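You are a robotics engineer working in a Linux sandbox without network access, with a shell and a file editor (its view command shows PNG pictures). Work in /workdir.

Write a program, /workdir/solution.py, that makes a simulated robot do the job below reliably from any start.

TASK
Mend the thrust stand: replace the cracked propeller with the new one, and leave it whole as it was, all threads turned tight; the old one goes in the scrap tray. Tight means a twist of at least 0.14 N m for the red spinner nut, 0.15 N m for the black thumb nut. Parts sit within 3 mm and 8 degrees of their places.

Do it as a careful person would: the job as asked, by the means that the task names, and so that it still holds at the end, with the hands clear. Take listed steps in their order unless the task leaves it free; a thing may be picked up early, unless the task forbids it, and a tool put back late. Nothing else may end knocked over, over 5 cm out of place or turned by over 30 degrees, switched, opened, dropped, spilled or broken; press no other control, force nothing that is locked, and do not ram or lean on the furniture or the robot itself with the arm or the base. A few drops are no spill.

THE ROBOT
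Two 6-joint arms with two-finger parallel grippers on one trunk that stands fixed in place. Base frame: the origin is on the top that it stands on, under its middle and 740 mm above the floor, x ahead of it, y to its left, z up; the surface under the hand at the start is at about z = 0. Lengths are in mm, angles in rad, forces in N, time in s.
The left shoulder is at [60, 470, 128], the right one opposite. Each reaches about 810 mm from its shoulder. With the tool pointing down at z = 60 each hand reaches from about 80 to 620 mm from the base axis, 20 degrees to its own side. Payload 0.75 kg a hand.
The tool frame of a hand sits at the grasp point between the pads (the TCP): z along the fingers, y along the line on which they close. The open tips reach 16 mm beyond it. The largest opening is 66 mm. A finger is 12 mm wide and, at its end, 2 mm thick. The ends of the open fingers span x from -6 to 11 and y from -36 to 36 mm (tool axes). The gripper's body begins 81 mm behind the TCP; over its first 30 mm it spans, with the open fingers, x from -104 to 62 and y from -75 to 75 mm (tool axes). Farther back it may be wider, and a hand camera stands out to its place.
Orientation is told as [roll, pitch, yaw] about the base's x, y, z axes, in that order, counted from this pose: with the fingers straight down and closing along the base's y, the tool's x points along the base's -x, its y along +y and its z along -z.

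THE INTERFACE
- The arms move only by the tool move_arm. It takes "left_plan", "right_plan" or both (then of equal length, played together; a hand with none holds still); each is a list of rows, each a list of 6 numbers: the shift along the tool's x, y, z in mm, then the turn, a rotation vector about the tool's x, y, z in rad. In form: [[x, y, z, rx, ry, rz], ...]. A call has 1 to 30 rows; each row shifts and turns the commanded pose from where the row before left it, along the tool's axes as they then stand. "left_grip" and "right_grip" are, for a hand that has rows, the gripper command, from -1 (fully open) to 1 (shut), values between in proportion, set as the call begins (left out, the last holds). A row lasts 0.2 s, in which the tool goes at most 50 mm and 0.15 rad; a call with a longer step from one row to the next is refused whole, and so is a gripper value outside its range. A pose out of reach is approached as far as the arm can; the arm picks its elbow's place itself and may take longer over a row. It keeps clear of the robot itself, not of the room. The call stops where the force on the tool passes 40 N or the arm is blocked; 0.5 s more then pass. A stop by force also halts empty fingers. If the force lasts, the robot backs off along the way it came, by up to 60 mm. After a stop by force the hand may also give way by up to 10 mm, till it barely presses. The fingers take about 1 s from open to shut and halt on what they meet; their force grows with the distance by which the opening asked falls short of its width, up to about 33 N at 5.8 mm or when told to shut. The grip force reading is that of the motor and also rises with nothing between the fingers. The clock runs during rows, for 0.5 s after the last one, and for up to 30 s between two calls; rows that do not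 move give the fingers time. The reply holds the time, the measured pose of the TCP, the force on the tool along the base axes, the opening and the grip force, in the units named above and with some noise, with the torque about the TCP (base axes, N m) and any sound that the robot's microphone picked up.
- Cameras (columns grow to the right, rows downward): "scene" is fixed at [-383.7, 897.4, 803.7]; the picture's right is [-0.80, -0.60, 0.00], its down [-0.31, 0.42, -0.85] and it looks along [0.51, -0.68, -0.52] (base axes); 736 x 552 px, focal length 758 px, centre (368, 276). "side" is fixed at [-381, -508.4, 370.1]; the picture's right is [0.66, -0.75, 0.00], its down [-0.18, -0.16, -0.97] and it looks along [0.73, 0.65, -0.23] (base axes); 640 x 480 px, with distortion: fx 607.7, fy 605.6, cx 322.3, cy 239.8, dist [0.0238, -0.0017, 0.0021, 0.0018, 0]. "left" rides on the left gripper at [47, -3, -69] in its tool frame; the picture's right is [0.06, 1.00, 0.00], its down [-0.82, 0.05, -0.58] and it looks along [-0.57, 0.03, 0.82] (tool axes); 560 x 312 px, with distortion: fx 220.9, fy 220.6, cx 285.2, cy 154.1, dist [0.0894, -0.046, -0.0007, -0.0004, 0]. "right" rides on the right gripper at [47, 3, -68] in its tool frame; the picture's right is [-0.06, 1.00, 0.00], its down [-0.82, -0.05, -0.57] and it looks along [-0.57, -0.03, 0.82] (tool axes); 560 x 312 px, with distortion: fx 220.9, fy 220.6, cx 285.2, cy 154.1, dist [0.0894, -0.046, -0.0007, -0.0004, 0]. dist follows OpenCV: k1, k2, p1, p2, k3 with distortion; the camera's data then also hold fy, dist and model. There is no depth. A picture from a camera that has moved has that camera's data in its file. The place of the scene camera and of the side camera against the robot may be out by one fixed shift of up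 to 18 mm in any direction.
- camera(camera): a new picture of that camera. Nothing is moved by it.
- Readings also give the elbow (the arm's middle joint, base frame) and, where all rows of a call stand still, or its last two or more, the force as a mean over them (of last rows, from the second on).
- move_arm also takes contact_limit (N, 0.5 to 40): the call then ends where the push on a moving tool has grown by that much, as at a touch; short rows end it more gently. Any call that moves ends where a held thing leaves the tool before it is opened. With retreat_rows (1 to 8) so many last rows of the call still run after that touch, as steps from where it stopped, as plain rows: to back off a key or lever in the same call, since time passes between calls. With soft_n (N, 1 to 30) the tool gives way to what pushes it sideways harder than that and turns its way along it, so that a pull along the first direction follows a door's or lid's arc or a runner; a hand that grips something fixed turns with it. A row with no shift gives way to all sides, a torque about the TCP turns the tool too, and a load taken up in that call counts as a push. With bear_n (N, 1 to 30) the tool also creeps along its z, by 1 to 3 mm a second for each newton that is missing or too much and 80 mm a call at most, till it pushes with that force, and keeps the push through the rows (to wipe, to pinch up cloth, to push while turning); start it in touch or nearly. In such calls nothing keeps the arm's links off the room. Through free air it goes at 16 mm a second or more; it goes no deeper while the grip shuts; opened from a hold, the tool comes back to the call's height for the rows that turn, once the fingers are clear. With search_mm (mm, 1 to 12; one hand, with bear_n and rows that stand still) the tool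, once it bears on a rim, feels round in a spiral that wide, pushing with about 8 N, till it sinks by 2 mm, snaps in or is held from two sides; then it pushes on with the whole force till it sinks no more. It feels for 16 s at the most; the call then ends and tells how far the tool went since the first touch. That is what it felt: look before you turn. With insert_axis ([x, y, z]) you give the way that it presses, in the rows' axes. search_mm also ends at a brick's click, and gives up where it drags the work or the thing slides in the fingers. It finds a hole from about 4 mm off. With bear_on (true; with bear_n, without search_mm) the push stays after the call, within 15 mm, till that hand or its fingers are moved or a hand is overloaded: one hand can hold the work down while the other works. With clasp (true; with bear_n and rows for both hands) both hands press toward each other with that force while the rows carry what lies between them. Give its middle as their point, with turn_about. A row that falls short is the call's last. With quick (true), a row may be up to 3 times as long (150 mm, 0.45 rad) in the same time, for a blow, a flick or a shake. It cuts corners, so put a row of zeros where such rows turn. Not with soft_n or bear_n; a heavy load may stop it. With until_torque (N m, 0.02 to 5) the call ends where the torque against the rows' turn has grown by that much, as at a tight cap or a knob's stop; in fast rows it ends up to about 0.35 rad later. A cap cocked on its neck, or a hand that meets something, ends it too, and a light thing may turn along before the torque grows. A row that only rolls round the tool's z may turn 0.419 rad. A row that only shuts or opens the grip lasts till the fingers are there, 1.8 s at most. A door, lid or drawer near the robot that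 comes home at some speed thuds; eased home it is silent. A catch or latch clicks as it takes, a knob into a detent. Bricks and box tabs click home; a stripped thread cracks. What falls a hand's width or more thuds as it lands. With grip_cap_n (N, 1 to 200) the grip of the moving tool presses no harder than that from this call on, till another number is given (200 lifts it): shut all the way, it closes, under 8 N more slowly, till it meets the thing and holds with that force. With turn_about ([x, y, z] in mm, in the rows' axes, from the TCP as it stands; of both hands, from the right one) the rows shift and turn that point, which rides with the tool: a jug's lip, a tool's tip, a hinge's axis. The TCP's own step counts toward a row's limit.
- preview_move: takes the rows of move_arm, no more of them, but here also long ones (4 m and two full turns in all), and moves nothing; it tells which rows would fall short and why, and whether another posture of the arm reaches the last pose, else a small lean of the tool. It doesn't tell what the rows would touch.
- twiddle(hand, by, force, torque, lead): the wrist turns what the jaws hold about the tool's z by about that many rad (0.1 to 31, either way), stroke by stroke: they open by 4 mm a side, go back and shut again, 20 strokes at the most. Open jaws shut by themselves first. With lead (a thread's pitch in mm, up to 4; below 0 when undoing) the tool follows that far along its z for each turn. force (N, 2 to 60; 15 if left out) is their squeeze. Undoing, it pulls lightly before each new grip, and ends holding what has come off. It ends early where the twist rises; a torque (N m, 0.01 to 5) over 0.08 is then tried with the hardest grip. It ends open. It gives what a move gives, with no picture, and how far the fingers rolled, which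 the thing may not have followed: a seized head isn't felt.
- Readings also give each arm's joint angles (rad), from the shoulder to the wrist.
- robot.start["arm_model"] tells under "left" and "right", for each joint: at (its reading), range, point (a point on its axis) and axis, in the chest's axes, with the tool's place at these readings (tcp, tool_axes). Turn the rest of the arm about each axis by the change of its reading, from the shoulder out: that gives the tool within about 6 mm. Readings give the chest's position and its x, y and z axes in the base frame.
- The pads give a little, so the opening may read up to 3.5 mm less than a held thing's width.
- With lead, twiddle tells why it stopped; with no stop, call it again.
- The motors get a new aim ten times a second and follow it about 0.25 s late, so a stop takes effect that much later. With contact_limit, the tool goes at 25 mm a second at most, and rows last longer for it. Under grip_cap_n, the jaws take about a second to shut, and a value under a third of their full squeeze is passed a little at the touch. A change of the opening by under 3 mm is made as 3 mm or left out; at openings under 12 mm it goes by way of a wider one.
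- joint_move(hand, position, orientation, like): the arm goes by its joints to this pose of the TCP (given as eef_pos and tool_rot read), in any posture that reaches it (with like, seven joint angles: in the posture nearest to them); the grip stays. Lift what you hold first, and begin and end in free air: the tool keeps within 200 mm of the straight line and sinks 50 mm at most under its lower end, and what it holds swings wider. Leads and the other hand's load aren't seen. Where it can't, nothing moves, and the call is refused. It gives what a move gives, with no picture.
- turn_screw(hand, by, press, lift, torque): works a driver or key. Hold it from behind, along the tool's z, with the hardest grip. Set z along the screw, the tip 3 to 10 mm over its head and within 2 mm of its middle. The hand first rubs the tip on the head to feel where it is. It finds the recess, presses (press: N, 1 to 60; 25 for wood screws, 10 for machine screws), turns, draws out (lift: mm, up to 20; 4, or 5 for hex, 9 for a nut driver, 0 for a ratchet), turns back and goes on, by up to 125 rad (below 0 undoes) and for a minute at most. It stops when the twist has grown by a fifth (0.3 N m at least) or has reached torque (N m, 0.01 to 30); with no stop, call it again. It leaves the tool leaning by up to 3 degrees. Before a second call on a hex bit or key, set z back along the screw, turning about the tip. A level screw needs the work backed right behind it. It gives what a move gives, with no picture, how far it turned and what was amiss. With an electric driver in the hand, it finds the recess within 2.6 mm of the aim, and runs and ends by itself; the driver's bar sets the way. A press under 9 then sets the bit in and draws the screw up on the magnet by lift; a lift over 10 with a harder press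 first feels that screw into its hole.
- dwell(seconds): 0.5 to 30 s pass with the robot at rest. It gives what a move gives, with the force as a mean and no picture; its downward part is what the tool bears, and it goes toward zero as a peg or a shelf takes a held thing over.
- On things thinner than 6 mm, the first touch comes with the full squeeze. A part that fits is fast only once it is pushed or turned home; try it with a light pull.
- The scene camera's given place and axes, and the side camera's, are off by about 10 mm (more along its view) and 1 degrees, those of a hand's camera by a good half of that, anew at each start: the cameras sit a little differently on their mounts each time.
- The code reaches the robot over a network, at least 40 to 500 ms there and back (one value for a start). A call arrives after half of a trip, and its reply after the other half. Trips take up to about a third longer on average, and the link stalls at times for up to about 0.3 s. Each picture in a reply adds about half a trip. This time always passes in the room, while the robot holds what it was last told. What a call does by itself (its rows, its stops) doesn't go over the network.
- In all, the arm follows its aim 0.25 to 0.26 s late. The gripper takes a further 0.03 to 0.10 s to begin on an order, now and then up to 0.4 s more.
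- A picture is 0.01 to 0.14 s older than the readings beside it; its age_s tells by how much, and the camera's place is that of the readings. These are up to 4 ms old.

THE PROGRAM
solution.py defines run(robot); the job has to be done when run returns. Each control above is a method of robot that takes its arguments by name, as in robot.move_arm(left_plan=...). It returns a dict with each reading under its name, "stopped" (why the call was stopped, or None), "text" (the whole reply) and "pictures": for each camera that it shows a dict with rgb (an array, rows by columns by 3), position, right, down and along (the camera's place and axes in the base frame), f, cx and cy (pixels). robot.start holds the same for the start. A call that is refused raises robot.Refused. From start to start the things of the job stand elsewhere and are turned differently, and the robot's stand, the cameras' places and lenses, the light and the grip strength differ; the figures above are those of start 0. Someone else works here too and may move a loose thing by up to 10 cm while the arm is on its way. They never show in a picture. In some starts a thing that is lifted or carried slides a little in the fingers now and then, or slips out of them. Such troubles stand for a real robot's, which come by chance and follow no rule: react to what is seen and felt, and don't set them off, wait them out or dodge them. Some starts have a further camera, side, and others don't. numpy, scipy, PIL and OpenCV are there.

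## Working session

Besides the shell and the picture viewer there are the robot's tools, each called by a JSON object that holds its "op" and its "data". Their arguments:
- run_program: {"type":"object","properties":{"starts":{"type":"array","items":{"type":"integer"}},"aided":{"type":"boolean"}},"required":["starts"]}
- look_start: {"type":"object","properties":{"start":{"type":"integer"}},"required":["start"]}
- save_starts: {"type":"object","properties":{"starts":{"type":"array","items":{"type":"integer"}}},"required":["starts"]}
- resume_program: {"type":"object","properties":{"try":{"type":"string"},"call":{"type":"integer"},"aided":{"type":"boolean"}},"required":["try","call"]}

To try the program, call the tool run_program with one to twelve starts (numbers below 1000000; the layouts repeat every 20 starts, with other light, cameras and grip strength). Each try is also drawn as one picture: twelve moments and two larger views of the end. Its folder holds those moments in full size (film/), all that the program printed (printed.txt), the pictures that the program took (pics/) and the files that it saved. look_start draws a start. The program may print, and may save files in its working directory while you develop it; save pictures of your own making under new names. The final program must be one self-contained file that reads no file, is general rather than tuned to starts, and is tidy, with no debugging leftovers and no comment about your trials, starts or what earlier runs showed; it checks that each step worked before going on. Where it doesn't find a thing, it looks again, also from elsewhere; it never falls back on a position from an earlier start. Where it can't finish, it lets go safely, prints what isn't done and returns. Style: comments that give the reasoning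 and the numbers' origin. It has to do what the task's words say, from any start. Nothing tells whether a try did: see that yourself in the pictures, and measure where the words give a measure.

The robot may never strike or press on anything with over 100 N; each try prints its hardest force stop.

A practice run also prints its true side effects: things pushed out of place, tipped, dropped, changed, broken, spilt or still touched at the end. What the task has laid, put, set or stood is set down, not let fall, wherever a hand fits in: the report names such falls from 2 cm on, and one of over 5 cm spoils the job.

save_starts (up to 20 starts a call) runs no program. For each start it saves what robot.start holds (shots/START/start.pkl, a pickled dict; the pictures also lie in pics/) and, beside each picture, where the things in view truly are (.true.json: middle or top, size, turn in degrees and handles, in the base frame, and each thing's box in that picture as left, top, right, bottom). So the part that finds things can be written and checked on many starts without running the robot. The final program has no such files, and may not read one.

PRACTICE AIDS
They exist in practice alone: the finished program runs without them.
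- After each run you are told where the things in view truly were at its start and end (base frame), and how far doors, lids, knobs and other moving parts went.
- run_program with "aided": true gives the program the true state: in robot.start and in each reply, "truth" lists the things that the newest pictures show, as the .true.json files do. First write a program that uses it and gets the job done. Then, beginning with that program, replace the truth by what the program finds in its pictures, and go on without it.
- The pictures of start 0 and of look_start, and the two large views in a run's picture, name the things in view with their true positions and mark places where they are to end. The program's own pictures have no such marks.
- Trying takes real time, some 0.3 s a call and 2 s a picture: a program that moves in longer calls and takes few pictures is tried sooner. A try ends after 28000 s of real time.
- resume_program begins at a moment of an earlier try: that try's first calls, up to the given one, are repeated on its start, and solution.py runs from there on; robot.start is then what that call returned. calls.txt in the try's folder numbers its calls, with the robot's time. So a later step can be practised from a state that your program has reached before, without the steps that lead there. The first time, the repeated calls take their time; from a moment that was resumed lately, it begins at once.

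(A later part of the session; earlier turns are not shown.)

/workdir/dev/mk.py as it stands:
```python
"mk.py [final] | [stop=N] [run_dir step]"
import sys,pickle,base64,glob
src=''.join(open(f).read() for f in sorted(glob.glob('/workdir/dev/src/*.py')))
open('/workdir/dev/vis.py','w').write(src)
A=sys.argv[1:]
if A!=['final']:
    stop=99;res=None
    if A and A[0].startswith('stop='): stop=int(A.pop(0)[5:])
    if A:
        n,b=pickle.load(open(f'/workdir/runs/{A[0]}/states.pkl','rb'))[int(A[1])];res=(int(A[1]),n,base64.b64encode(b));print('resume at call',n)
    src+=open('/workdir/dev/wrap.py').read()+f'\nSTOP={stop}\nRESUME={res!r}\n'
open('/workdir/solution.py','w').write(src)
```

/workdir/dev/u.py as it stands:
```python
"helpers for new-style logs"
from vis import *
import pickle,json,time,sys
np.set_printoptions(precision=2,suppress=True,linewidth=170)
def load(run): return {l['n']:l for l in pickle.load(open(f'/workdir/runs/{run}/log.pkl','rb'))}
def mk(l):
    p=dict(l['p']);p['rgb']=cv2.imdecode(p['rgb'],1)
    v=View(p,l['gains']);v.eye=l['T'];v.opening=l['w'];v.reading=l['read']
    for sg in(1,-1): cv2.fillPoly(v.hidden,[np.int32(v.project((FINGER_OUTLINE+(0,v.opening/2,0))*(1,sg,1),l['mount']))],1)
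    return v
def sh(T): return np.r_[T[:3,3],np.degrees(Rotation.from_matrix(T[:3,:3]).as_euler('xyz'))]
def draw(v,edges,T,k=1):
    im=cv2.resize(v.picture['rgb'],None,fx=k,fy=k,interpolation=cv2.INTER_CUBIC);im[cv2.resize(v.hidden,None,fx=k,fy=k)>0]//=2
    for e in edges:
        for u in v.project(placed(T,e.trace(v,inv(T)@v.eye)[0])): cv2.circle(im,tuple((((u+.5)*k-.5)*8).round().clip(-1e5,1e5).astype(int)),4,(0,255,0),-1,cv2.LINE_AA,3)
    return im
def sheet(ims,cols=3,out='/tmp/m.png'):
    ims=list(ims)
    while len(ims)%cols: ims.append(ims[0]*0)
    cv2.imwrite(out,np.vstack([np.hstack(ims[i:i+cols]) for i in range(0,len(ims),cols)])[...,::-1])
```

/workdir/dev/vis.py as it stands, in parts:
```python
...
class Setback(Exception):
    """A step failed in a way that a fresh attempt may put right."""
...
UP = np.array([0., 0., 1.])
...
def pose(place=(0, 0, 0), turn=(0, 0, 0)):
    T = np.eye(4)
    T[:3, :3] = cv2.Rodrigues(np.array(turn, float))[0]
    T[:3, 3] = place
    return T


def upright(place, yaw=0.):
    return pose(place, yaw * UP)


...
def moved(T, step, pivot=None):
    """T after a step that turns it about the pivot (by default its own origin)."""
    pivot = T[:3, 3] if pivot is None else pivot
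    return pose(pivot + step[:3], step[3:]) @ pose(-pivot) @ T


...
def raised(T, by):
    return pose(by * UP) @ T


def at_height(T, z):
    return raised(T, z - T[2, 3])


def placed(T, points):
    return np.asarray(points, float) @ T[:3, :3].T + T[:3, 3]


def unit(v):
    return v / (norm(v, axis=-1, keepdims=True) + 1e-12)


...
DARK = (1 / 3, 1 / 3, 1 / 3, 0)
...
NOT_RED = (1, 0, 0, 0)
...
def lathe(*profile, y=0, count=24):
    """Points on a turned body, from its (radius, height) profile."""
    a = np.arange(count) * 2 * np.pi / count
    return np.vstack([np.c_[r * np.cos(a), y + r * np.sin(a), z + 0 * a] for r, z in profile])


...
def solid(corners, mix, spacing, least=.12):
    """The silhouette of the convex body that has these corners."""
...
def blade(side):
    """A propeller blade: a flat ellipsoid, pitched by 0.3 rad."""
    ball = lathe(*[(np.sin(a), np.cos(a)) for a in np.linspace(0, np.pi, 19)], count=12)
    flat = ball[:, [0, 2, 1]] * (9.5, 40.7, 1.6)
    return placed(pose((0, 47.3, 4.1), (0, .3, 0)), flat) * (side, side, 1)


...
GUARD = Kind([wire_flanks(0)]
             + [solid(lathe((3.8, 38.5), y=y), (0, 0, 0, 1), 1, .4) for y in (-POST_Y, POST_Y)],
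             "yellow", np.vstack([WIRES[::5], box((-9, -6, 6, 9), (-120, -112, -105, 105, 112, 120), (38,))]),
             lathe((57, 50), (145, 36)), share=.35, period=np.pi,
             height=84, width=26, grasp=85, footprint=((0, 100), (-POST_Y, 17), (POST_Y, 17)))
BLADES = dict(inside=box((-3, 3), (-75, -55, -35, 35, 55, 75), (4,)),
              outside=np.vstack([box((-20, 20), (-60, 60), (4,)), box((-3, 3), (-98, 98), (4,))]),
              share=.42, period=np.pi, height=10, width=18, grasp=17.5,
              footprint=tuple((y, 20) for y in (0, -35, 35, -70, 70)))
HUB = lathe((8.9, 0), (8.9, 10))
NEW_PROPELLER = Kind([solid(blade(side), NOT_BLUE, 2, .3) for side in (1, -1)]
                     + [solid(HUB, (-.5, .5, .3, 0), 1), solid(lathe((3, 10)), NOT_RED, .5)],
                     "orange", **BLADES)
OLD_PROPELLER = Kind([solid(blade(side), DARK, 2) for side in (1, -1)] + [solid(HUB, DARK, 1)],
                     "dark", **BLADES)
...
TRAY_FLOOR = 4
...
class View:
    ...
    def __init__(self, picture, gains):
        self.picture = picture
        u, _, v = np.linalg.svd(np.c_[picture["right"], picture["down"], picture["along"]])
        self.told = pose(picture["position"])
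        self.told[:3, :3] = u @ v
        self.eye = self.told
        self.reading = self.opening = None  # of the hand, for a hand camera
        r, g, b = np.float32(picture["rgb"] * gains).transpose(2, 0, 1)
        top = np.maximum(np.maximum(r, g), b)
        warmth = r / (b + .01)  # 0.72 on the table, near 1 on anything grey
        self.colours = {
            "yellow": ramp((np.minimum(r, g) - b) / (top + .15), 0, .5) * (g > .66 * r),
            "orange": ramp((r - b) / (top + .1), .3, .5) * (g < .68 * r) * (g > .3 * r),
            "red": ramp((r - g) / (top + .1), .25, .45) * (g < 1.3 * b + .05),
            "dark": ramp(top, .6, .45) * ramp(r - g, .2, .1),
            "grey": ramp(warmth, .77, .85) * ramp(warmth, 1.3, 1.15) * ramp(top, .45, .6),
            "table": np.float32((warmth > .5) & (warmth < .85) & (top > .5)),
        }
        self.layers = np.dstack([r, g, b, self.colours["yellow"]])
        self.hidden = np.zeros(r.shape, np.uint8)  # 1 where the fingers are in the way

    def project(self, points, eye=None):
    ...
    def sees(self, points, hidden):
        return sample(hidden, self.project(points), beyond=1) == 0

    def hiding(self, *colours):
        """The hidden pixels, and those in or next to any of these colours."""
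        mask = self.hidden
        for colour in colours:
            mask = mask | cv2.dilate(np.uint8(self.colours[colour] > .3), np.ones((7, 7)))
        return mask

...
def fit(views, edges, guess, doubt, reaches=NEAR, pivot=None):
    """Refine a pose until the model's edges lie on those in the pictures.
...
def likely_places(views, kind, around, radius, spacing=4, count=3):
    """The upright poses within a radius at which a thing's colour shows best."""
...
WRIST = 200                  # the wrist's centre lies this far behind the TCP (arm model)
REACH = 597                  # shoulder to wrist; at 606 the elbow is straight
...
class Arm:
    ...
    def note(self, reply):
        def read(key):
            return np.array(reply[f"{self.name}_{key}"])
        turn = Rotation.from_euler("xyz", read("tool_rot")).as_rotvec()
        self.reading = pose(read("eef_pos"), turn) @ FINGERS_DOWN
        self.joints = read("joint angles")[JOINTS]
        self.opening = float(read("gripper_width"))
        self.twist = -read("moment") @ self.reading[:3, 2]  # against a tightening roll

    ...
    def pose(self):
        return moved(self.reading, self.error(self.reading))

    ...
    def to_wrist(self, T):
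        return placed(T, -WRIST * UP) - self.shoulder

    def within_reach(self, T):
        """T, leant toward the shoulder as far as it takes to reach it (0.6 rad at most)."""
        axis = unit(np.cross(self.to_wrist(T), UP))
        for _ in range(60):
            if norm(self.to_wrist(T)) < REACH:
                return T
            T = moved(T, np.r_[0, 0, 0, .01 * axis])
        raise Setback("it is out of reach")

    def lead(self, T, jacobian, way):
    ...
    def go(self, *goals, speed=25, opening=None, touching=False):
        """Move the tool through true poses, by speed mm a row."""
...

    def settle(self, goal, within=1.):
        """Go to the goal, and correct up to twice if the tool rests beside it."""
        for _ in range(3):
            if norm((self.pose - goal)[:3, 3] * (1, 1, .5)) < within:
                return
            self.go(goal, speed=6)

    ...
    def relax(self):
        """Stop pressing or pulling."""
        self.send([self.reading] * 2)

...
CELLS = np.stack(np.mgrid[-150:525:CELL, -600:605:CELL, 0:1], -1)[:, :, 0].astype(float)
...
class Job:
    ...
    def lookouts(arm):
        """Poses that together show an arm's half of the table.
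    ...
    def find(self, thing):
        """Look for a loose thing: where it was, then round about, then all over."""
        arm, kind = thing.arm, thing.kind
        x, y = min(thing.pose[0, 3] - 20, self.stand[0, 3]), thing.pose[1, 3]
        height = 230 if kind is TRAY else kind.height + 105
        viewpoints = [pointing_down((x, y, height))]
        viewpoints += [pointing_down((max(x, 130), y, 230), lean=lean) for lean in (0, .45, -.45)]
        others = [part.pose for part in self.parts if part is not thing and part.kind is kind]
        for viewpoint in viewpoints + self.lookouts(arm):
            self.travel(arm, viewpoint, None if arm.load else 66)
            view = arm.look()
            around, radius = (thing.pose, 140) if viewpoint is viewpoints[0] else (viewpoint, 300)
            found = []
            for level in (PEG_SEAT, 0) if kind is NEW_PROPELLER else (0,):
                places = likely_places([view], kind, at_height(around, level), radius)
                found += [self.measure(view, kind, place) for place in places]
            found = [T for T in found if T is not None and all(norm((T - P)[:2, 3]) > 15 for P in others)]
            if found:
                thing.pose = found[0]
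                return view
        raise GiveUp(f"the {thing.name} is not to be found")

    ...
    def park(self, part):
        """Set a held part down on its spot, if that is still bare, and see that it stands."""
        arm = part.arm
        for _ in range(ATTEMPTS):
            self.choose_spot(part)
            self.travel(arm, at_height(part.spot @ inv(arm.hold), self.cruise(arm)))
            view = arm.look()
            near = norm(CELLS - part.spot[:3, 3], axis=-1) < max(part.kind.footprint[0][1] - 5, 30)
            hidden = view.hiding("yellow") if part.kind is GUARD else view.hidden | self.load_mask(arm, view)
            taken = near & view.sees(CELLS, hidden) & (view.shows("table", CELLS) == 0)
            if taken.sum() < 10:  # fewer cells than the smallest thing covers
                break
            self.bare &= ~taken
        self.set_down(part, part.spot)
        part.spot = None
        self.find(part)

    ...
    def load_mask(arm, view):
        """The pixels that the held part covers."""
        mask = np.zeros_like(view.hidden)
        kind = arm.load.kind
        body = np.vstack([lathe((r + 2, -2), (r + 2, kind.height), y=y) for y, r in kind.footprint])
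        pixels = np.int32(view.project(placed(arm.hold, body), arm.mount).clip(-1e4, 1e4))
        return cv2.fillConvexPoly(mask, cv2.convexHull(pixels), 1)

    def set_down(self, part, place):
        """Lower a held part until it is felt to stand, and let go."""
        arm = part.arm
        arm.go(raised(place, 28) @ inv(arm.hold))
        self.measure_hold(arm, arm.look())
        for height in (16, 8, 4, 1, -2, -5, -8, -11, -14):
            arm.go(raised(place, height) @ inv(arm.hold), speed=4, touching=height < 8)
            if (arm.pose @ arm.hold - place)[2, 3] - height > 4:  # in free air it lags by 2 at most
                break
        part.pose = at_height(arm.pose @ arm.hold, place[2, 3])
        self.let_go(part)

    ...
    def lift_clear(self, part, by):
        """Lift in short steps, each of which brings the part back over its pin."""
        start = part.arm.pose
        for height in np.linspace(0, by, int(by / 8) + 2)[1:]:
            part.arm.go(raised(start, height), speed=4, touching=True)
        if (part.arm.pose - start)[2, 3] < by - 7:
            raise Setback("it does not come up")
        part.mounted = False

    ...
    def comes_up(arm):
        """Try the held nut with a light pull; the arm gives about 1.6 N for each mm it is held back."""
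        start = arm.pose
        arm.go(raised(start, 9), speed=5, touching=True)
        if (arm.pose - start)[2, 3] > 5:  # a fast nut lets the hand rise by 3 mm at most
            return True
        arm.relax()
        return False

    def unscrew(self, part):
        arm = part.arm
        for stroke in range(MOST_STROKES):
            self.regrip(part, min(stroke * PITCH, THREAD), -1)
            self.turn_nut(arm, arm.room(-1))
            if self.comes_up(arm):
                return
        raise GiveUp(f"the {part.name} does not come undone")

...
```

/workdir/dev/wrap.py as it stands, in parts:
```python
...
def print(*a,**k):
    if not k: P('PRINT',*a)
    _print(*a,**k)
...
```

```bash
cd /workdir/dev; export OMP_NUM_THREADS=1 OPENBLAS_NUM_THREADS=1; cat > ed.py <<'EOF'
def ed(name,*pairs):
    import glob
    p=glob.glob(f'/workdir/dev/src/{name}*')[0];s=open(p).read()
    for a,b in zip(pairs[::2],pairs[1::2]):
        if isinstance(a,tuple):
            i=s.index(a[0]);j=s.index(a[1],i) if a[1] else len(s);s=s[:i]+b+s[j:]
        else:
            assert s.count(a)==1,(s.count(a),a);s=s.replace(a,b)
    open(p,'w').write(s)
EOF
python - <<'EOF'
from ed import ed
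ed('c_','(g < .68 * r) * (g > .3 * r),','(g < .68 * r) * (g - b > .12 * r),','(g < 1.3 * b + .05),','(g - b < .12 * r),')
ed('d_','''        self.twist = -read''','''        self.push = read("contact_force")[2]  # upward, from what the tool bears on
        self.twist = -read''',
'''    def within_reach(self, T):
        """T, leant toward the shoulder as far as it takes to reach it (0.6 rad at most)."""
        axis = unit(np.cross(self.to_wrist(T), UP))
        for _ in range(60):
            if norm(self.to_wrist(T)) < REACH:
                return T
            T = moved(T, np.r_[0, 0, 0, .01 * axis])
        raise Setback("it is out of reach")
''','''    def reaches(self, T):
        """Whether the hand gets to T's place with no more than half a rad of lean."""
        return norm(T[:2, 3] - self.shoulder[:2]) < REACH + .3 * WRIST

    def within_reach(self, T):
        """T, leant toward the shoulder as far as it takes to reach it."""
        axis = unit(np.cross(self.to_wrist(T), UP))
        for lean in np.arange(0, 1.2, .01):
            leant = moved(T, np.r_[0, 0, 0, lean * axis])
            if norm(self.to_wrist(leant)) < REACH:
                return leant
        raise Setback("it is out of reach")
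''',
'''    def settle(self''','''    def held_back(self, goal):
        """Whether something keeps the tool from the goal's height.

        In free air the tool may be 1.5 mm off or read 6 N, but hardly both.
        """
        short = (self.pose - goal)[2, 3]
        return abs(short) > 1.5 and self.push * np.sign(short) > 6

    def settle(self''')
ed('e_','''        for viewpoint in viewpoints + self.lookouts(arm):
''','''        for viewpoint in filter(arm.reaches, viewpoints + self.lookouts(arm)):
''',
'''            hidden = view.hiding("yellow") if part.kind is GUARD else view.hidden | self.load_mask(arm, view)
            taken = near & view.sees(CELLS, hidden) &''','''            taken = near & view.sees(CELLS, self.load_mask(arm, view)) &''',
('''        """The pixels that the held part covers."""''','''    def set_down'''),'''        """The pixels that the fingers and the held part cover."""
        kind = arm.load.kind
        mask = view.hiding(kind.colour) if kind.period else view.hidden.copy()  # wires or blades
        core = lathe(*[(kind.width / 2 + 3, z) for z in (kind.grasp - 25, kind.height + 2)])
        pixels = np.int32(view.project(placed(arm.hold, core), arm.mount))
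        return cv2.fillConvexPoly(mask, cv2.convexHull(pixels), 1)

''',
('''        for height in (16, 8, 4, 1, -2''','''        part.pose = at_height'''),'''        for height in (16, 8, 4, 1, -1.5, -4, -7, -10, -13):
            goal = raised(place, height) @ inv(arm.hold)
            arm.go(goal, speed=4, touching=height < 8)
            if arm.held_back(goal):
                break
''',
'''            part.arm.go(raised(start, height), speed=4, touching=True)''','''            part.arm.go(raised(start, height), speed=4)''',
('''        """Try the held nut with''','''    def unscrew'''),'''        """Try the held nut with a light pull, which ends as soon as it is felt."""
        start = arm.pose
        for height in (3, 6, 9):
            arm.go(raised(start, height), speed=5, touching=True)
            if arm.held_back(raised(start, height)):
                break
        if (arm.pose - start)[2, 3] > 4:  # a fast nut lets the hand rise by 1.5 mm
            return True
        arm.relax()
        return False

''')
EOF
python mk.py 017_start21 2
```

```text
resume at call 194
```

{"op": "resume_program", "data": {"try": "017_start21", "call": 194, "aided": true}}

```text
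start 21: the program ran to its end; ended at 695 s after 188 calls; force stops 0; side effects: none; picture: runs/018_start21/film.png
truly, at the start (base frame, mm): new propeller middle [315.0, -375.0, 23.0], turned -86.0 degrees; propeller washer middle [315.0, -100.0, 65.0], turned -90.0 degrees; yellow wire guard middle [315.0, -100.0, 77.0], turned -90.0 degrees; red spinner nut middle [315.0, -100.0, 82.0], turned -90.0 degrees; black thumb nut middle [315.0, 12.0, 83.0], turned -90.0 degrees; black thumb nut middle [315.0, -212.0, 83.0], turned -90.0 degrees; cracked propeller middle [315.0, -100.0, 55.0], turned -90.0 degrees; scrap top [229.0, 219.0, 4.0], turned -83.0 degrees; scrap tray middle [229.0, 219.0, 14.0], turned -83.0 degrees; thrust stand leaflet middle [558.0, -150.0, 133.0], turned -94.0 degrees
truly, at the end (base frame, mm): new propeller middle [315.0, -375.0, 23.0], turned -86.0 degrees; propeller washer middle [216.0, -178.0, 5.0], turned -89.0 degrees; yellow wire guard middle [73.0, -210.0, 41.0], turned -89.0 degrees; red spinner nut middle [186.0, -119.0, 13.0], turned -116.0 degrees; black thumb nut middle [212.0, 47.0, 9.0], turned 1.0 degrees; black thumb nut middle [217.0, -248.0, 9.0], turned -112.0 degrees; cracked propeller middle [225.0, 216.0, 9.0], turned -82.0 degrees; scrap top [223.0, 219.0, 4.0], turned -82.0 degrees; scrap tray middle [223.0, 219.0, 14.0], turned -82.0 degrees; bench power supply middle [400.0, -620.0, 45.0], turned -90.0 degrees; thrust stand leaflet middle [558.0, -150.0, 133.0], turned -94.0 degrees
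cracked propeller: it is not seen in the tray
Traceback (most recent call last):
  File "solution.py", line 1277, in run
    _run(RB)
    ~~~~^^^^
  File "solution.py", line 1184, in run
    job.move(part, deliver)
    ~~~~~~~~^^^^^^^^^^^^^^^
  File "solution.py", line 1216, in g
    r=f(*a,**k)
  File "solution.py", line 1153, in move
    (self.take_off if part.mounted else self.pick_up)(part)
    ~~~~~~~~~~~~~~~~~~~~~~~~~~~~~~~~~~~~~~~~~~~~~~~~~^^^^^^
  File "solution.py", line 1216, in g
    r=f(*a,**k)
  File "solution.py", line 990, in pick_up
    view = self.find(part)
  File "solution.py", line 1216, in g
    r=f(*a,**k)
  File "solution.py", line 836, in find
    raise GiveUp(f"the {thing.name} is not to be found")
<run_path>.GiveUp: the cracked propeller is not to be found

end 382 694.0 real 343
```

```bash
cd /workdir/runs; R=$(ls | tail -1); echo $R; grep -v "      go \| turn " $R/dbg.txt | cut -c1-200 | head -150
```

```text
018_start21
[194 0] ######## step 2 guard
[194 0] == take_off guard
[198 374]    fix right [-0.5   0.91 -0.38] [ 0.05 -0.32 -0.26]
[198 374]    standfit hits 444 share 0.60
[200 376]    fix right [-0.02 -0.1   0.18] [-0.    0.    0.11]
[200 376]    standfit hits 401 share 0.59
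[204 383]    closed guard 25.1 32.0 [-0.3  0.  83.7  0.  -0.  -0.1] TRUE [315.0, -100.0] foot 35.0 yaw -90.0 tilt 0
[208 390] == park guard
[208 390] spot guard [  70. -215.]
[213 397]    hold guard [-0.3 -0.2 83.1  0.1 -0.2  0.1] hits 274 share 0.55 world [-242.8 -113.4   28.7    0.6   -0.9    0.9] TRUE [73.0, -208.0] foot 20.0 yaw -88.0 tilt 3
[223 412]    measure [  67.2 -219.5   -1.7   -1.6    0.9    0.8] hits 635 share 0.73 True
[223 412]    measure [  67.2 -219.5   -1.7   -1.6    0.9    0.8] hits 635 share 0.73 True
[223 412]    measure [  43.6 -208.6    1.    -0.1    0.    15.4] hits 57 share 0.08 False
[223 412] found guard [  67.2 -219.5   -1.7    0.     0.     0.8] TRUE [73.0, -210.0] foot -1.0 yaw -89.0 tilt 0
[223 412] ######## step 3 spinner nut
[223 412] == take_off spinner nut
[225 417]    fix right [ 0.1   0.01 -0.41] [0.04 0.19 0.05]
[225 417]    standfit hits 288 share 0.62
[227 420]    fix right [0.43 0.33 0.25] [-0.05  0.14  0.07]
[227 420]    standfit hits 247 share 0.59
[235 433]    closed spinner nut 23.1 32.0 [ 0.3  0.  18.1  0.2  0.3  0. ] TRUE [315.0, -100.0] foot 70.0 yaw -90.0 tilt 0
[238 439]    comes_up False
[241 447]    closed spinner nut 24.8 31.6 [-0.1  0.  18.8  0.1  0.2  0. ] TRUE [315.0, -100.0] foot 70.0 yaw -112.0 tilt 0
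[244 454]    comes_up False
[247 461]    closed spinner nut 23.4 32.2 [-0.5  0.  19.6 -0.1  0.2 -0. ] TRUE [315.0, -100.0] foot 71.0 yaw -134.0 tilt 0
[250 468]    comes_up False
[255 478]    closed spinner nut 24.8 31.9 [ 1.6  0.  18.8  0.1  0.3  0. ] TRUE [315.0, -100.0] foot 72.0 yaw -157.0 tilt 0
[258 484]    comes_up False
[262 493]    closed spinner nut 23.4 32.3 [ 0.5  0.  20.3 -0.2  0.1  0. ] TRUE [315.0, -100.0] foot 73.0 yaw 178.0 tilt 0
[265 500]    comes_up False
[270 510]    closed spinner nut 24.8 32.6 [-0.6  0.  19.2  0.3 -0.2  0. ] TRUE [315.0, -100.0] foot 74.0 yaw 155.0 tilt 0
[273 516]    comes_up False
[278 526]    closed spinner nut 23.6 32.0 [-0.3  0.  20.4  0.1 -0.2  0. ] TRUE [315.0, -100.0] foot 75.0 yaw 131.0 tilt 0
[282 534]    comes_up True
[284 537] == park spinner nut
[284 537] spot spinner nut [ 185. -120.]
[290 546]    hold spinner nut [ 1.4 -0.1 19.7  0.1  0.7  0. ] hits 60 share 0.86 world [-130.6  -19.9   29.5    0.5    0.5    0.6] TRUE [185.0, -118.0] foot 27.0 yaw -116.0 tilt 1
[300 561]    measure [ 182.5 -121.3    1.1   -0.     0.    -0.1] hits 89 share 0.87 True
[300 561]    measure [ 182.3 -121.2    1.8   -0.     0.    -0.1] hits 90 share 0.87 True
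[300 561]    measure [ 184.  -130.6   -0.1   -0.     0.    -0.1] hits 4 share 0.04 False
[300 561] found spinner nut [ 182.5 -121.3    1.1    0.     0.    -0.1] TRUE [186.0, -119.0] foot 0.0 yaw -116.0 tilt 0
[300 561] ######## step 4 washer
[300 561] == take_off washer
[302 564]    fix right [ 0.15 -0.12 -0.07] [0.   0.04 0.06]
[302 564]    standfit hits 283 share 0.62
[304 566]    fix right [-0.02  0.52 -0.01] [-0.03  0.04  0.06]
[304 566]    standfit hits 221 share 0.60
[309 575]    closed washer 20.8 31.6 [-0.7  0.  18.4  0.1 -0.2 -0. ] TRUE [314.0, -100.0] foot 60.0 yaw -90.0 tilt 0
[313 581] == park washer
[313 581] spot washer [ 215. -180.]
[318 587]    hold washer [-0.4 -0.  18.5  0.2 -0.   0. ] hits 44 share 0.63 world [-97.5 -80.5  29.4   0.4  -0.2   0.4] TRUE [217.0, -178.0] foot 30.0 yaw -89.0 tilt 1
[329 603]    measure [ 213.3 -179.7    0.8    0.    -0.    -0. ] hits 92 share 0.97 True
[329 603]    measure [ 269.3 -133.9    0.4   -0.     0.    -0. ] hits 10 share 0.11 False
[329 603]    measure [ 269.3 -222.4    0.3   -0.     0.    -0. ] hits 22 share 0.23 False
[329 603] found washer [ 213.3 -179.7    0.8    0.     0.    -0. ] TRUE [216.0, -178.0] foot 0.0 yaw -89.0 tilt 0
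[329 603] ######## step 5 cracked propeller
[329 603] == take_off cracked propeller
[333 612]    fix left [-0.91  0.79  0.65] [-0.03 -0.61  0.33]
[333 612]    standfit hits 207 share 0.70
[335 615]    fix left [-0.67 -0.74 -0.2 ] [ 0.14 -0.43 -0.1 ]
[335 615]    standfit hits 182 share 0.61
[341 624]    closed cracked propeller 16.8 31.9 [  4.1   0.   19.1 -23.9  -0.3 -90.1] TRUE [315.0, -101.0] foot 50.0 yaw -89.0 tilt 0
[346 632] == scrap cracked propeller
[349 638]    measure [226.5 223.3  -0.2  -0.1   0.    7.9] hits 107 share 0.68 True
[349 638]    measure [226.4 223.2  -0.1  -0.    0.    8. ] hits 106 share 0.67 True
[349 638]    measure [226.4 223.3  -0.1  -0.1   0.    8. ] hits 106 share 0.67 True
[349 638] found scrap tray [226.5 223.3  -0.2   0.    0.    7.9] TRUE [229.0, 219.0] foot 0.0 yaw -83.0 tilt 0
[351 643]    measure [224.8 222.5  -1.1   0.    0.    7.2] hits 63 share 0.79 True
[353 645]    measure [226.5 221.1  -1.4  -0.1   0.    7.1] hits 50 share 0.87 True
[355 647]    hold cracked propeller [  4.1   0.   19.1 -23.9  -0.3 -90.1] hits 48 share 0.28 world [-86.4 320.5  30.2   0.2  -0.    7.3] TRUE [229.0, 220.0] foot 30.0 yaw -82.0 tilt 1
[365 662]    measure [228.1 218.9   2.6  -1.1  -0.4   3.8] hits 31 share 0.20 False
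[365 662] PRINT cracked propeller: it is not seen in the tray
[365 662] == pick_up cracked propeller
[367 667]    measure [225.5 225.4  -0.4   0.    0.    9. ] hits 31 share 0.12 False
[367 667]    measure [231.5 213.1  -0.1   0.    0.   13.3] hits 15 share 0.06 False
[367 667]    measure [225.7 251.8   0.1   0.   -0.   14.9] hits 8 share 0.03 False
[370 671]    measure [308.7 477.2  -0.5   0.   -0.    2.8] hits 52 share 0.21 False
[370 671]    measure [309.1 489.7  -0.5   0.   -0.    2.3] hits 39 share 0.16 False
[370 671]    measure [306.  461.9   0.2  -0.   -0.    6.5] hits 50 share 0.21 False
[372 675]    measure [295.2 486.4   2.4   0.    0.  -13.5] hits 50 share 0.20 False
[372 675]    measure [437.  398.1   0.4  -0.    0.  -56. ] hits 6 share 0.03 False
[372 675]    measure [424.6 390.    0.3  -0.    0.  -62.6] hits 7 share 0.03 False
[374 680]    measure [126.2 460.1  -1.   -0.1   0.  -20.5] hits 16 share 0.06 False
[374 680]    measure [131.2 511.    0.3   0.    0.   17.9] hits 25 share 0.10 False
[374 680]    measure [133.2 474.4   0.   -0.    0.  -16.3] hits 10 share 0.04 False
[376 683]    measure [370.8 -59.9   0.1  -0.    0.    2.8] hits 3 share 0.02 False
[376 683]    measure [-38.4 -28.3   0.1   0.    0.   -6. ] hits 17 share 0.07 False
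[376 683]    measure [-17.8  -8.2   0.   -0.    0.  -26.3] hits 2 share 0.01 False
[378 686]    measure [437.5 -40.1  -0.1   0.   -0.    6.5] hits 5 share 0.03 False
[378 686]    measure [438.3 -27.9   0.1  -0.    0.    2.1] hits 3 share 0.02 False
[378 686]    measure [120.9 446.9  -0.4  -0.   -0.  -26.1] hits 8 share 0.03 False
[380 690]    measure [310.1 487.1  -0.7   0.   -0.    2.3] hits 45 share 0.18 False
[380 690]    measure [309.1 477.5  -0.1   0.   -0.    3.4] hits 53 share 0.21 False
[380 690]    measure [306.9 464.1   0.3  -0.    0.    6.8] hits 50 share 0.22 False
[382 694]    measure [351.5 381.1   0.1   0.   -0.   70.2] hits 20 share 0.08 False
[382 694]    measure [297.7 483.9   0.3  -0.    0.  -19.3] hits 34 share 0.15 False
[382 694]    measure [331.7 368.   -0.1  -0.    0.   80.5] hits 21 share 0.10 False
[382 694] PRINT Traceback (most recent call last):
  File "solution.py", line 1277, in run
    _run(RB)
    ~~~~^^^^
  File "solution.py", line 1184, in run
    job.move(part, deliver)
    ~~~~~~~~^^^^^^^^^^^^^^^
  File "solution.py", line 1216, in g
    r=f(*a,**k)
  File "solution.py", line 1153, in move
    (self.take_off if part.mounted else self.pick_up)(part)
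    ~~~~~~~~~~~~~~~~~~~~~~~~~~~~~~~~~~~~~~~~~~~~~~~~~^^^^^^
  File "solution.py", line 1216, in g
    r=f(*a,**k)
  File "solution.py", line 990, in pick_up
    view = self.find(part)
  File "solution.py", line 1216, in g
    r=f(*a,**k)
  File "solution.py", line 836, in find
    raise GiveUp(f"the {thing.name} is not to be found")
<run_path>.GiveUp: the cracked propeller is not to be found
```

```bash
cd /workdir/dev; export OMP_NUM_THREADS=1 OPENBLAS_NUM_THREADS=1; awk -F'[][ ]' '$2>=329 && $2<=365' ../runs/018_start21/dbg.txt | grep "go \|!!" | cut -c1-200;  awk -F'[][ ]' '$2>=204 && $2<=240' ../runs/018_start21/dbg.txt | grep "go \|!!" | cut -c1-200; python - <<'EOF'
from u import *
L=load('018_start21');print(list(L))
sheet([mk(L[n]).picture['rgb'] for n in (333,335,349,351,353,355,365,367,370)])
EOF
```

```text
[330 605]       go r [ 197.7 -177.5  121.     0.3   -0.    -0.1] e [-0.2 -0.6 -1. ] [-0.1  0.1 -0. ] F [0.1, 0.1, -2.3] w 65.8 
[331 607]       go r [ 220. -340.  200.    0.    0.    0.] e [-1.1 -0.9 -1.1] [0.5 0.2 0.3] F [-0.8, 1.5, -0.5] w 65.8 
[332 612]       go l [314.3 -94.9 121.    0.  -24.1 -90.1] e [ 1.2 -0.3 -7. ] [1.  0.4 0.2] F [-2.3, 5.0, -0.5] w 32.8 
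[334 615]       go l [314.3 -94.9  99.    0.  -24.1 -90. ] e [-1.6  0.  -4.7] [ 0.3  0.2 -0.3] F [2.0, -6.8, -0.1] w 32.8 
[336 617]       go l [314.3 -94.9  87.    0.  -24.1 -90. ] e [0.5 0.3 0.5] [ 0.  -0.1 -0.5] F [1.3, -1.4, 0.8] w 32.8 
[337 618]       go l [314.3 -94.9  78.    0.  -24.1 -90. ] e [ 0.6 -0.  -0.1] [-0.2  0.  -0. ] F [0.3, -0.2, 1.5] w 32.8 
[338 620]       go l [314.3 -94.9  71.    0.  -24.1 -90. ] e [ 0.6 -0.9 -0.5] [0.1 0.1 0.1] F [0.8, -0.8, 0.5] w 32.8 
[339 621]       go l [314.3 -94.9  71.    0.  -24.1 -90. ] e [ 0.9 -0.1 -1. ] [ 0.1 -0.   0.1] F [2.4, -4.8, -0.2] w 32.8 
[340 622]       go l [314.3 -94.9  71.    0.  -24.1 -90. ] e [-0.2  0.1 -1.8] [0.  0.1 0. ] F [3.2, -5.5, -0.9] w 32.8 
[342 626]       go l [312.1 -95.2  76.6  -0.2 -23.9 -90.1] e [ 0.2  0.9 -3.3] [0.4 0.1 0.2] F [0.4, -1.0, -1.8] w 16.8 TRUE [315.0, -100.0] foot 53.0 yaw -89.0 tilt 0
[343 627]       go l [312.1 -95.2  84.   -0.2 -23.9 -90.1] e [-0.1  1.3 -2.7] [0.2 0.2 0.1] F [1.5, -2.2, -2.2] w 16.8 TRUE [314.0, -100.0] foot 62.0 yaw -89.0 tilt 0
[344 629]       go l [312.1 -95.2  91.4  -0.2 -23.9 -90.1] e [0.8 0.6 2.4] [-0.  0.  0.] F [-0.1, -2.6, -0.5] w 16.8 TRUE [315.0, -100.0] foot 74.0 yaw -89.0 tilt 0
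[345 630]       go l [312.1 -95.2  98.8  -0.2 -23.9 -90.1] e [ 0.2  1.3 -2.2] [ 0.2  0.2 -0. ] F [-0.5, 0.2, -0.9] w 16.8 TRUE [315.0, -100.0] foot 77.0 yaw -89.0 tilt 0
[346 632]       go l [312.1 -95.2 106.2  -0.2 -23.9 -90.1] e [-0.1 -0.5  2.9] [-0.1  0.1  0.2] F [-0.7, 0.7, -2.0] w 16.8 TRUE [314.0, -102.0] foot 90.0 yaw -89.0 tilt 0
[347 633]       go l [312.  -95.7 121.   -0.3 -24.  -89.9] e [ 0.9 -0.6  1.2] [-0.2 -0.2  0. ] F [-0.2, 0.4, -0.6] w 16.8 TRUE [315.0, -103.0] foot 102.0 yaw -89.0 tilt 0
[348 638]       go l [210. 225. 230.   0.   0.   0.] e [-3.4  0.8  1.7] [-1.2 -0.4 -0.6] F [0.5, -2.9, 1.1] w 16.8 TRUE [205.0, 222.0] foot 176.0 yaw -1.0 tilt 23
[350 643]       go l [226.  227.2 169.2  -0.2 -23.9 -82.2] e [-1.3 -0.2  0.9] [-0.7  0.1 -0.2] F [-0.7, -0.9, 0.9] w 16.8 TRUE [227.0, 220.0] foot 150.0 yaw -81.0 tilt 1
[352 645]       go l [224.4 226.4  89.2  -0.2 -23.9 -82.9] e [ 0.8 -0.1  2.3] [-0.6 -0.3  0.1] F [0.0, 1.4, 1.0] w 16.8 TRUE [228.0, 220.0] foot 72.0 yaw -82.0 tilt 1
[354 647]       go l [226.1 225.   49.7  -0.2 -23.9 -83. ] e [ 0.3 -0.2  0.3] [ 0.2 -0.  -0. ] F [0.5, 0.0, 1.5] w 16.8 TRUE [229.0, 220.0] foot 30.0 yaw -82.0 tilt 1
[356 650]       go l [226.1 225.   37.7  -0.2 -23.9 -83. ] e [ 0.6 -0.9  0.2] [-0.1  0.1 -0. ] F [-0.2, -0.3, 2.4] w 16.8 TRUE [229.0, 219.0] foot 19.0 yaw -82.0 tilt 1
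[357 651]       go l [226.1 225.   29.7  -0.2 -23.9 -83. ] e [ 0.4 -0.1  0.1] [-0.2 -0.1  0.3] F [0.4, -0.2, 2.0] w 16.8 TRUE [229.0, 220.0] foot 10.0 yaw -82.0 tilt 1
[358 653]       go l [226.1 225.   25.7  -0.2 -23.9 -83. ] e [-0.6  0.1  0.7] [-0.1 -0.1 -0.1] F [-0.8, -0.2, 1.2] w 16.8 TRUE [228.0, 220.0] foot 7.0 yaw -82.0 tilt 1
[359 654]       go l [226.1 225.   22.7  -0.2 -23.9 -83. ] e [-1.2  0.2  0.7] [-0.1 -0.1 -0.1] F [0.4, -0.1, 1.0] w 16.8 TRUE [228.0, 221.0] foot 4.0 yaw -82.0 tilt 1
[360 655]       go l [226.1 225.   20.2  -0.2 -23.9 -83. ] e [ 0.4 -1.5  2.8] [-0.6 -0.3  0.1] F [-1.9, 0.3, 5.8] w 16.8 TRUE [229.0, 219.0] foot 4.0 yaw -82.0 tilt 1
[361 657]       go l [226.1 225.   17.7  -0.2 -23.9 -83. ] e [ 1.3 -3.2  5.1] [-1.1 -0.5  0.1] F [-1.5, 3.1, 13.1] w 16.8 TRUE [231.0, 217.0] foot 3.0 yaw -82.0 tilt 2
[363 660]       go l [228.9 222.2  57.5   0.2 -25.2 -82.7] e [-1.3  1.1 -3.2] [0.3 0.1 0.1] F [-0.6, 1.1, -2.0] w 32.8 
[364 662]       go l [224.7 245.8 153.8   0.2 -24.8 -82.6] e [-0.7 -0.   0.5] [ 0.   0.2 -0.2] F [-0.2, 0.0, -2.1] w 65.8 
[205 385]       go r [314.  -99.  125.3   0.    0.   -0.2] e [-1.  -1.1 -4.3] [-0.2  0.1 -0.1] F [2.0, 2.8, -3.7] w 25.1 TRUE [314.0, -101.0] foot 37.0 yaw -90.0 tilt 0
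[206 386]       go r [314.  -99.  131.9   0.    0.   -0.2] e [-0.9 -1.  -3.5] [-0.5  0.3  0. ] F [-0.2, 1.1, -4.8] w 25.1 TRUE [314.0, -101.0] foot 43.0 yaw -90.0 tilt 0
[207 388]       go r [314.  -99.  138.5   0.    0.   -0.2] e [-0.7 -0.7 -1.7] [-0.7  0.4  0.1] F [0.1, 0.2, -4.6] w 25.1 TRUE [314.0, -101.0] foot 51.0 yaw -90.0 tilt 1
[208 390]       go r [314.  -99.  145.2   0.    0.   -0.2] e [-1.4 -0.5 -1.9] [-0.2  0.3 -0. ] F [-0.3, 0.5, -4.4] w 25.1 TRUE [314.0, -101.0] foot 59.0 yaw -90.0 tilt 0
[209 391]       go r [312.6 -99.5 192.   -0.2   0.3  -0.3] e [ 0.8 -1.1  0.8] [-0.3 -0.2 -0.4] F [-0.7, -0.4, -3.1] w 25.1 TRUE [315.0, -102.0] foot 108.0 yaw -91.0 tilt 0
[210 394]       go r [  69.7 -215.   192.     0.     0.    -0.1] e [ 4.6 -1.5 -0.5] [ 0.9 -0.9 -0. ] F [0.6, 2.1, -0.8] w 25.1 TRUE [79.0, -211.0] foot 98.0 yaw -90.0 tilt 3
[212 397]       go r [  69.7 -215.   111.7    0.     0.    -0.1] e [-0.   2.1  0. ] [ 0.7 -0.8  0.9] F [0.6, 0.2, -1.4] w 25.1 TRUE [73.0, -208.0] foot 20.0 yaw -88.0 tilt 3
[214 400]       go r [  70.  -214.9   99.1    0.1    0.2    0.1] e [-0.4  1.   1. ] [ 0.3 -0.3  0.1] F [-0.9, 1.2, -0.5] w 25.1 TRUE [73.0, -209.0] foot 10.0 yaw -89.0 tilt 2
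[215 401]       go r [  70.  -214.9   91.1    0.1    0.2    0.1] e [-1.3  0.9 -0.3] [ 0.1  0.1 -0.1] F [0.4, 0.2, -1.0] w 25.1 TRUE [71.0, -209.0] foot 2.0 yaw -89.0 tilt 2
[216 402]       go r [  70.  -214.9   87.1    0.1    0.2    0.1] e [0.7 0.9 0.7] [ 0.1  0.1 -0. ] F [-0.4, -0.1, -1.1] w 25.1 TRUE [73.0, -209.0] foot -1.0 yaw -89.0 tilt 2
[217 404]       go r [  70.  -214.9   84.1    0.1    0.2    0.1] e [0.9 0.9 1.9] [ 0.1  0.1 -0.2] F [1.4, 0.6, 5.1] w 25.2 TRUE [73.0, -210.0] foot -2.0 yaw -89.0 tilt 2
[218 405]       go r [  70.  -214.9   81.6    0.1    0.2    0.1] e [1.  1.9 2.8] [ 0.5 -0.1 -0.2] F [0.4, 1.0, 7.6] w 25.4 TRUE [73.0, -209.0] foot -1.0 yaw -89.0 tilt 1
[220 409]       go r [  71.4 -213.6  118.9    0.5   -0.     0. ] e [ 0.2 -2.4 -1.2] [-0.2 -0.  -0.4] F [0.8, -0.9, -2.2] w 41.4 
[221 410]       go r [  71.7 -215.9  129.     0.3   -0.    -0.4] e [ 0.  -0.5  0.1] [ 0.2 -0.1  0.1] F [-0.2, -0.1, -2.1] w 41.4 
[222 412]       go r [  51.  -212.3  189.     0.     0.     0. ] e [ 1.8  0.2 -0.2] [-0.1 -0.   0. ] F [1.3, -0.5, -1.2] w 66.0 
[224 417]       go r [314.3 -99.2 139.    0.    0.    0. ] e [-2.9  1.8 -3.1] [-0.5  1.   0.2] F [-2.5, -2.8, -0.4] w 40.0 
[226 420]       go r [314.3 -99.2 117.    0.    0.    0. ] e [ 0.5  3.  -0.3] [ 0.2  0.2 -0.3] F [0.3, 1.4, 1.3] w 40.0 
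[228 422]       go r [314.3 -99.2 105.    0.    0.    0. ] e [0.3 1.7 2.4] [0.3 0.  0.1] F [1.6, 2.0, 0.7] w 40.0 
[229 424]       go r [314.3 -99.2  96.    0.    0.    0. ] e [-0.9  0.1 -1. ] [0.2 0.1 0.1] F [0.3, 1.0, 1.1] w 40.0 
[232 428]       go r [ 314.3  -99.2   89.     0.     0.  -111.5] e [-1.3 -2.7 -3.2] [-0.6  0.4 -0.3] F [-1.0, -2.5, 0.3] w 40.0 
[233 430]       go r [ 314.3  -99.2   89.     0.     0.  -111.5] e [-0.9 -1.4 -0.5] [-0.   0.1  0.5] F [0.3, 0.0, -0.5] w 40.0 
[234 431]       go r [ 314.3  -99.2   89.     0.     0.  -111.5] e [ 0.7 -0.6 -1. ] [-0.3  0.  -0. ] F [-1.1, -3.8, -0.1] w 40.0 
[237 438]       go r [ 314.6  -99.5   92.     0.1   -0.2 -134.7] e [ 0.   0.  -2.9] [-0.   0.   0.3] F [1.3, 2.2, -10.7] w 23.0 TRUE [315.0, -100.0] foot 70.0 yaw -112.0 tilt 0
[198, 200, 211, 213, 223, 225, 227, 288, 290, 300, 302, 304, 316, 318, 329, 333, 335, 349, 351, 353, 355, 365, 367, 370, 372, 374, 376, 378, 380, 382]
```

View /tmp/m.png

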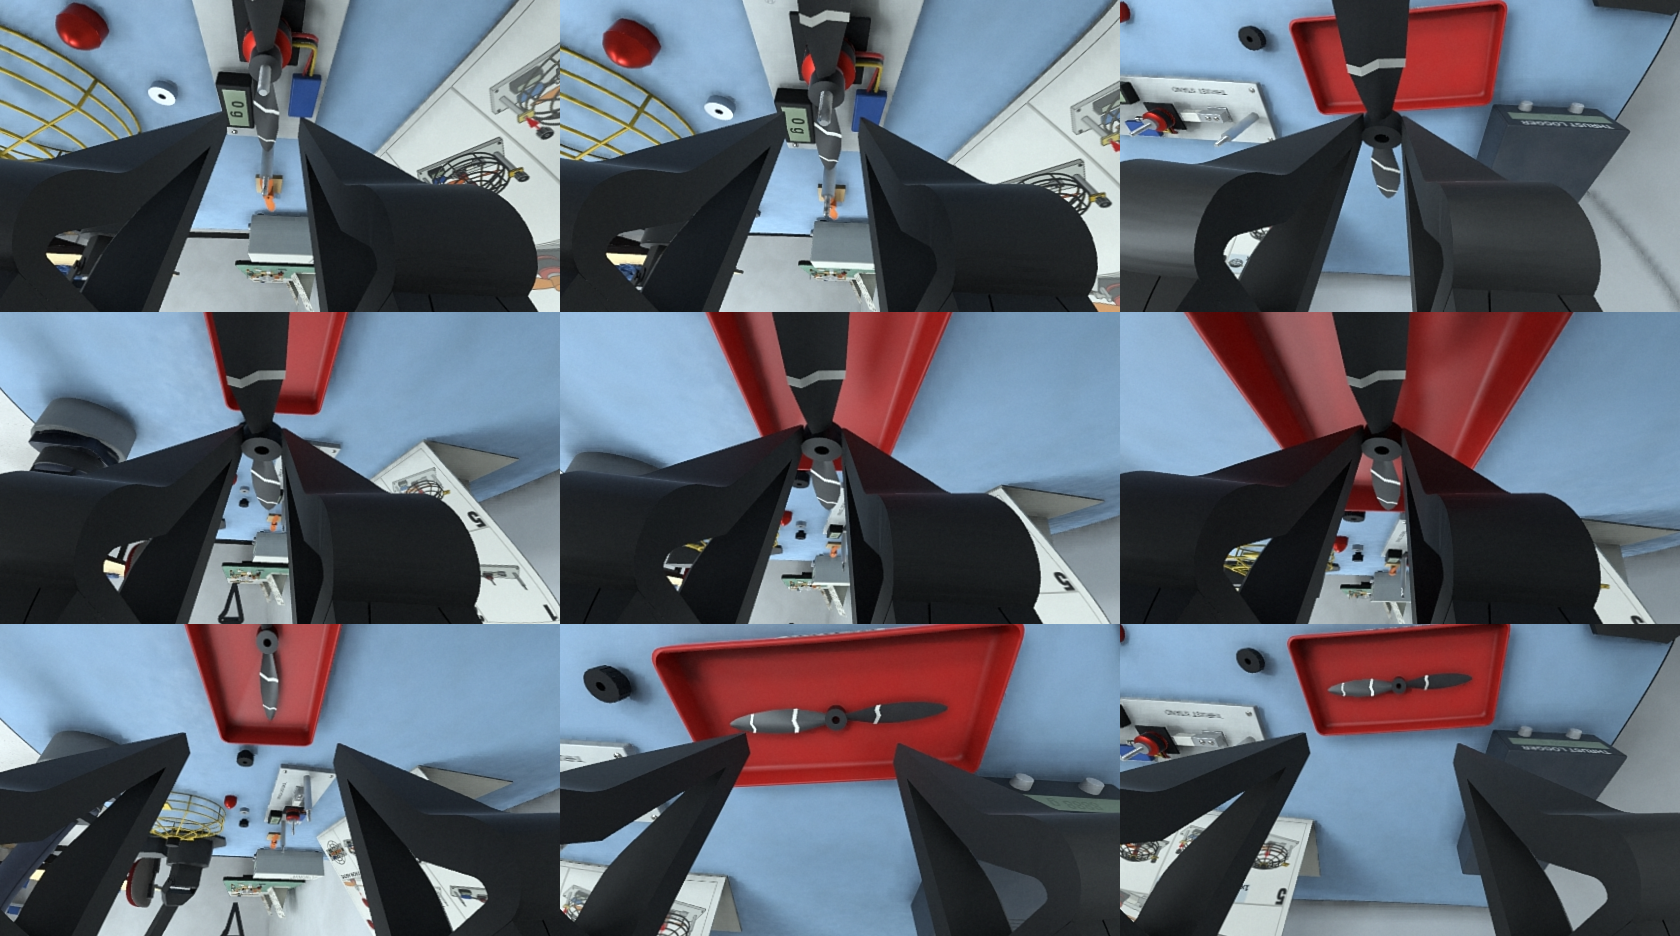

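```bash
cd /workdir/dev; export OMP_NUM_THREADS=1 OPENBLAS_NUM_THREADS=1; python - <<'EOF'
from ed import ed
ed('b_','[solid(blade(side), DARK, 2) for side in (1, -1)] + [solid(HUB, DARK, 1)]','[solid(blade(side), NOT_RED, 2) for side in (1, -1)] + [solid(HUB, NOT_RED, 1)]')
ed('e_','''        part.pose = at_height(arm.pose @ arm.hold, place[2, 3])
''','''        arm.go(raised(arm.pose, 1), touching=True)  # so that the opening fingers drag nothing
        part.pose = at_height(arm.pose @ arm.hold, place[2, 3])
''',
('''        arm.go(raised(arm.pose, 110) @''','''    # Taking hold'''),'''        self.find(part)
        if np.any(abs(placed(inv(tray), part.pose[:3, 3])[:2]) > (45, 40)):
            raise Setback("it is not in the tray")

''')
EOF
python mk.py 018_start21 5; python - <<'EOF'
from u import *
L=load('018_start21')
for n in (365,367,370):
    v=mk(L[n]);k=OLD_PROPELLER
    for c in likely_places([v],k,upright((226,222,0)),140):
        f=fit([v],k.edges,c,(5,5,3,.01,.01,.1));print(n,sh(f.pose),f[1:])
EOF
```

```text
resume at call 329
365 [221.21  93.83  -0.16   0.06  -0.   -10.29] (np.float64(51.59583398738126), np.float64(0.20638333594952504))
365 [205.85  93.26   0.52  -0.     0.     0.93] (np.float64(26.223191017751798), np.float64(0.1048927640710072))
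365 [228.27  92.72  -1.24   0.04  -0.   -22.  ] (np.float64(43.39259068571982), np.float64(0.17357036274287926))
367 [225.86 224.52  -1.4   -0.1   -0.04   9.05] (np.float64(116.47128322818453), np.float64(0.46588513291273814))
367 [224.82 219.52   2.4    0.09  -0.02   8.8 ] (np.float64(142.0251619114503), np.float64(0.5726821044816545))
367 [222.71 243.92  -0.07   0.01  -0.01  10.72] (np.float64(50.52417838713037), np.float64(0.2020967135485215))
370 [262.67 342.29   0.52  -0.01  -0.   -41.09] (np.float64(15.579097294166827), np.float64(0.062316389176667306))
370 [261.42 347.34  -0.46   0.     0.   -46.06] (np.float64(17.21552576457928), np.float64(0.07173135735241366))
370 [224.07 222.61   0.39  -0.02   0.02   9.15] (np.float64(132.00748206450845), np.float64(0.5280299282580339))
```

```bash
cd /workdir/dev; export OMP_NUM_THREADS=1 OPENBLAS_NUM_THREADS=1; python - <<'EOF'
from ed import ed
ed('b_','''    footprint: tuple = ((0, 13),)  # discs (y, radius) that cover it
''','''    footprint: tuple = ((0, 13),)  # discs (y, radius) that cover it
    levels: tuple = (0,)    # heights at which it may lie when loose
''','''"orange", **BLADES)''','''"orange", levels=(PEG_SEAT, 0), **BLADES)''','''"dark", **BLADES)''','''"dark", levels=(TRAY_FLOOR, 0), **BLADES)''',
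'''TRAY_FLOOR = 4
PEG_SEAT = 18    # the new propeller waits on a peg, on a block this high
''','','''PITCH = 1. ''','''TRAY_FLOOR = 4
PEG_SEAT = 18    # the new propeller waits on a peg, on a block this high
PITCH = 1. ''')
ed('e_','for level in (PEG_SEAT, 0) if kind is NEW_PROPELLER else (0,):','for level in kind.levels:')
EOF
python mk.py 018_start21 5; head -3 ../runs/018_start21/calls.txt; tail -2 ../runs/018_start21/calls.txt
```

```text
resume at call 329
1 3.2 s move_arm
2 4.9 s move_arm
3 5.2 s camera
381 694.0 s move_arm
382 694.3 s camera
```

{"op": "resume_program", "data": {"try": "018_start21", "call": 329, "aided": true}}

```text
start 21: the program ran to its end; ended at 840 s after 150 calls; force stops 0; side effects: none; picture: runs/019_start21/film.png
truly, at the start (base frame, mm): new propeller middle [315.0, -375.0, 23.0], turned -86.0 degrees; propeller washer middle [315.0, -100.0, 65.0], turned -90.0 degrees; yellow wire guard middle [315.0, -100.0, 77.0], turned -90.0 degrees; red spinner nut middle [315.0, -100.0, 82.0], turned -90.0 degrees; black thumb nut middle [315.0, 12.0, 83.0], turned -90.0 degrees; black thumb nut middle [315.0, -212.0, 83.0], turned -90.0 degrees; cracked propeller middle [315.0, -100.0, 55.0], turned -90.0 degrees; scrap top [229.0, 219.0, 4.0], turned -83.0 degrees; scrap tray middle [229.0, 219.0, 14.0], turned -83.0 degrees; thrust stand leaflet middle [558.0, -150.0, 133.0], turned -94.0 degrees
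truly, at the end (base frame, mm): new propeller middle [315.0, -100.0, 55.0], turned -89.0 degrees; propeller washer middle [315.0, -100.0, 65.0], turned -90.0 degrees; yellow wire guard middle [73.0, -210.0, 41.0], turned -89.0 degrees; red spinner nut middle [315.0, -100.0, 88.0], turned -114.0 degrees; black thumb nut middle [212.0, 47.0, 9.0], turned 1.0 degrees; black thumb nut middle [217.0, -248.0, 9.0], turned -112.0 degrees; cracked propeller middle [228.0, 220.0, 9.0], turned -84.0 degrees; scrap top [229.0, 219.0, 4.0], turned -83.0 degrees; scrap tray middle [229.0, 219.0, 14.0], turned -83.0 degrees; thrust stand leaflet middle [558.0, -150.0, 133.0], turned -94.0 degrees
spinner nut: it slipped out of the fingers
Traceback (most recent call last):
  File "solution.py", line 1279, in run
    _run(RB)
    ~~~~^^^^
  File "solution.py", line 1186, in run
    job.move(part, deliver)
    ~~~~~~~~^^^^^^^^^^^^^^^
  File "solution.py", line 1218, in g
    r=f(*a,**k)
  File "solution.py", line 1155, in move
    (self.take_off if part.mounted else self.pick_up)(part)
    ~~~~~~~~~~~~~~~~~~~~~~~~~~~~~~~~~~~~~~~~~~~~~~~~~^^^^^^
  File "solution.py", line 1218, in g
    r=f(*a,**k)
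  File "solution.py", line 992, in pick_up
    view = self.find(part)
  File "solution.py", line 1218, in g
    r=f(*a,**k)
  File "solution.py", line 837, in find
    raise GiveUp(f"the {thing.name} is not to be found")
<run_path>.GiveUp: the spinner nut is not to be found

end 479 839.1 real 250
```

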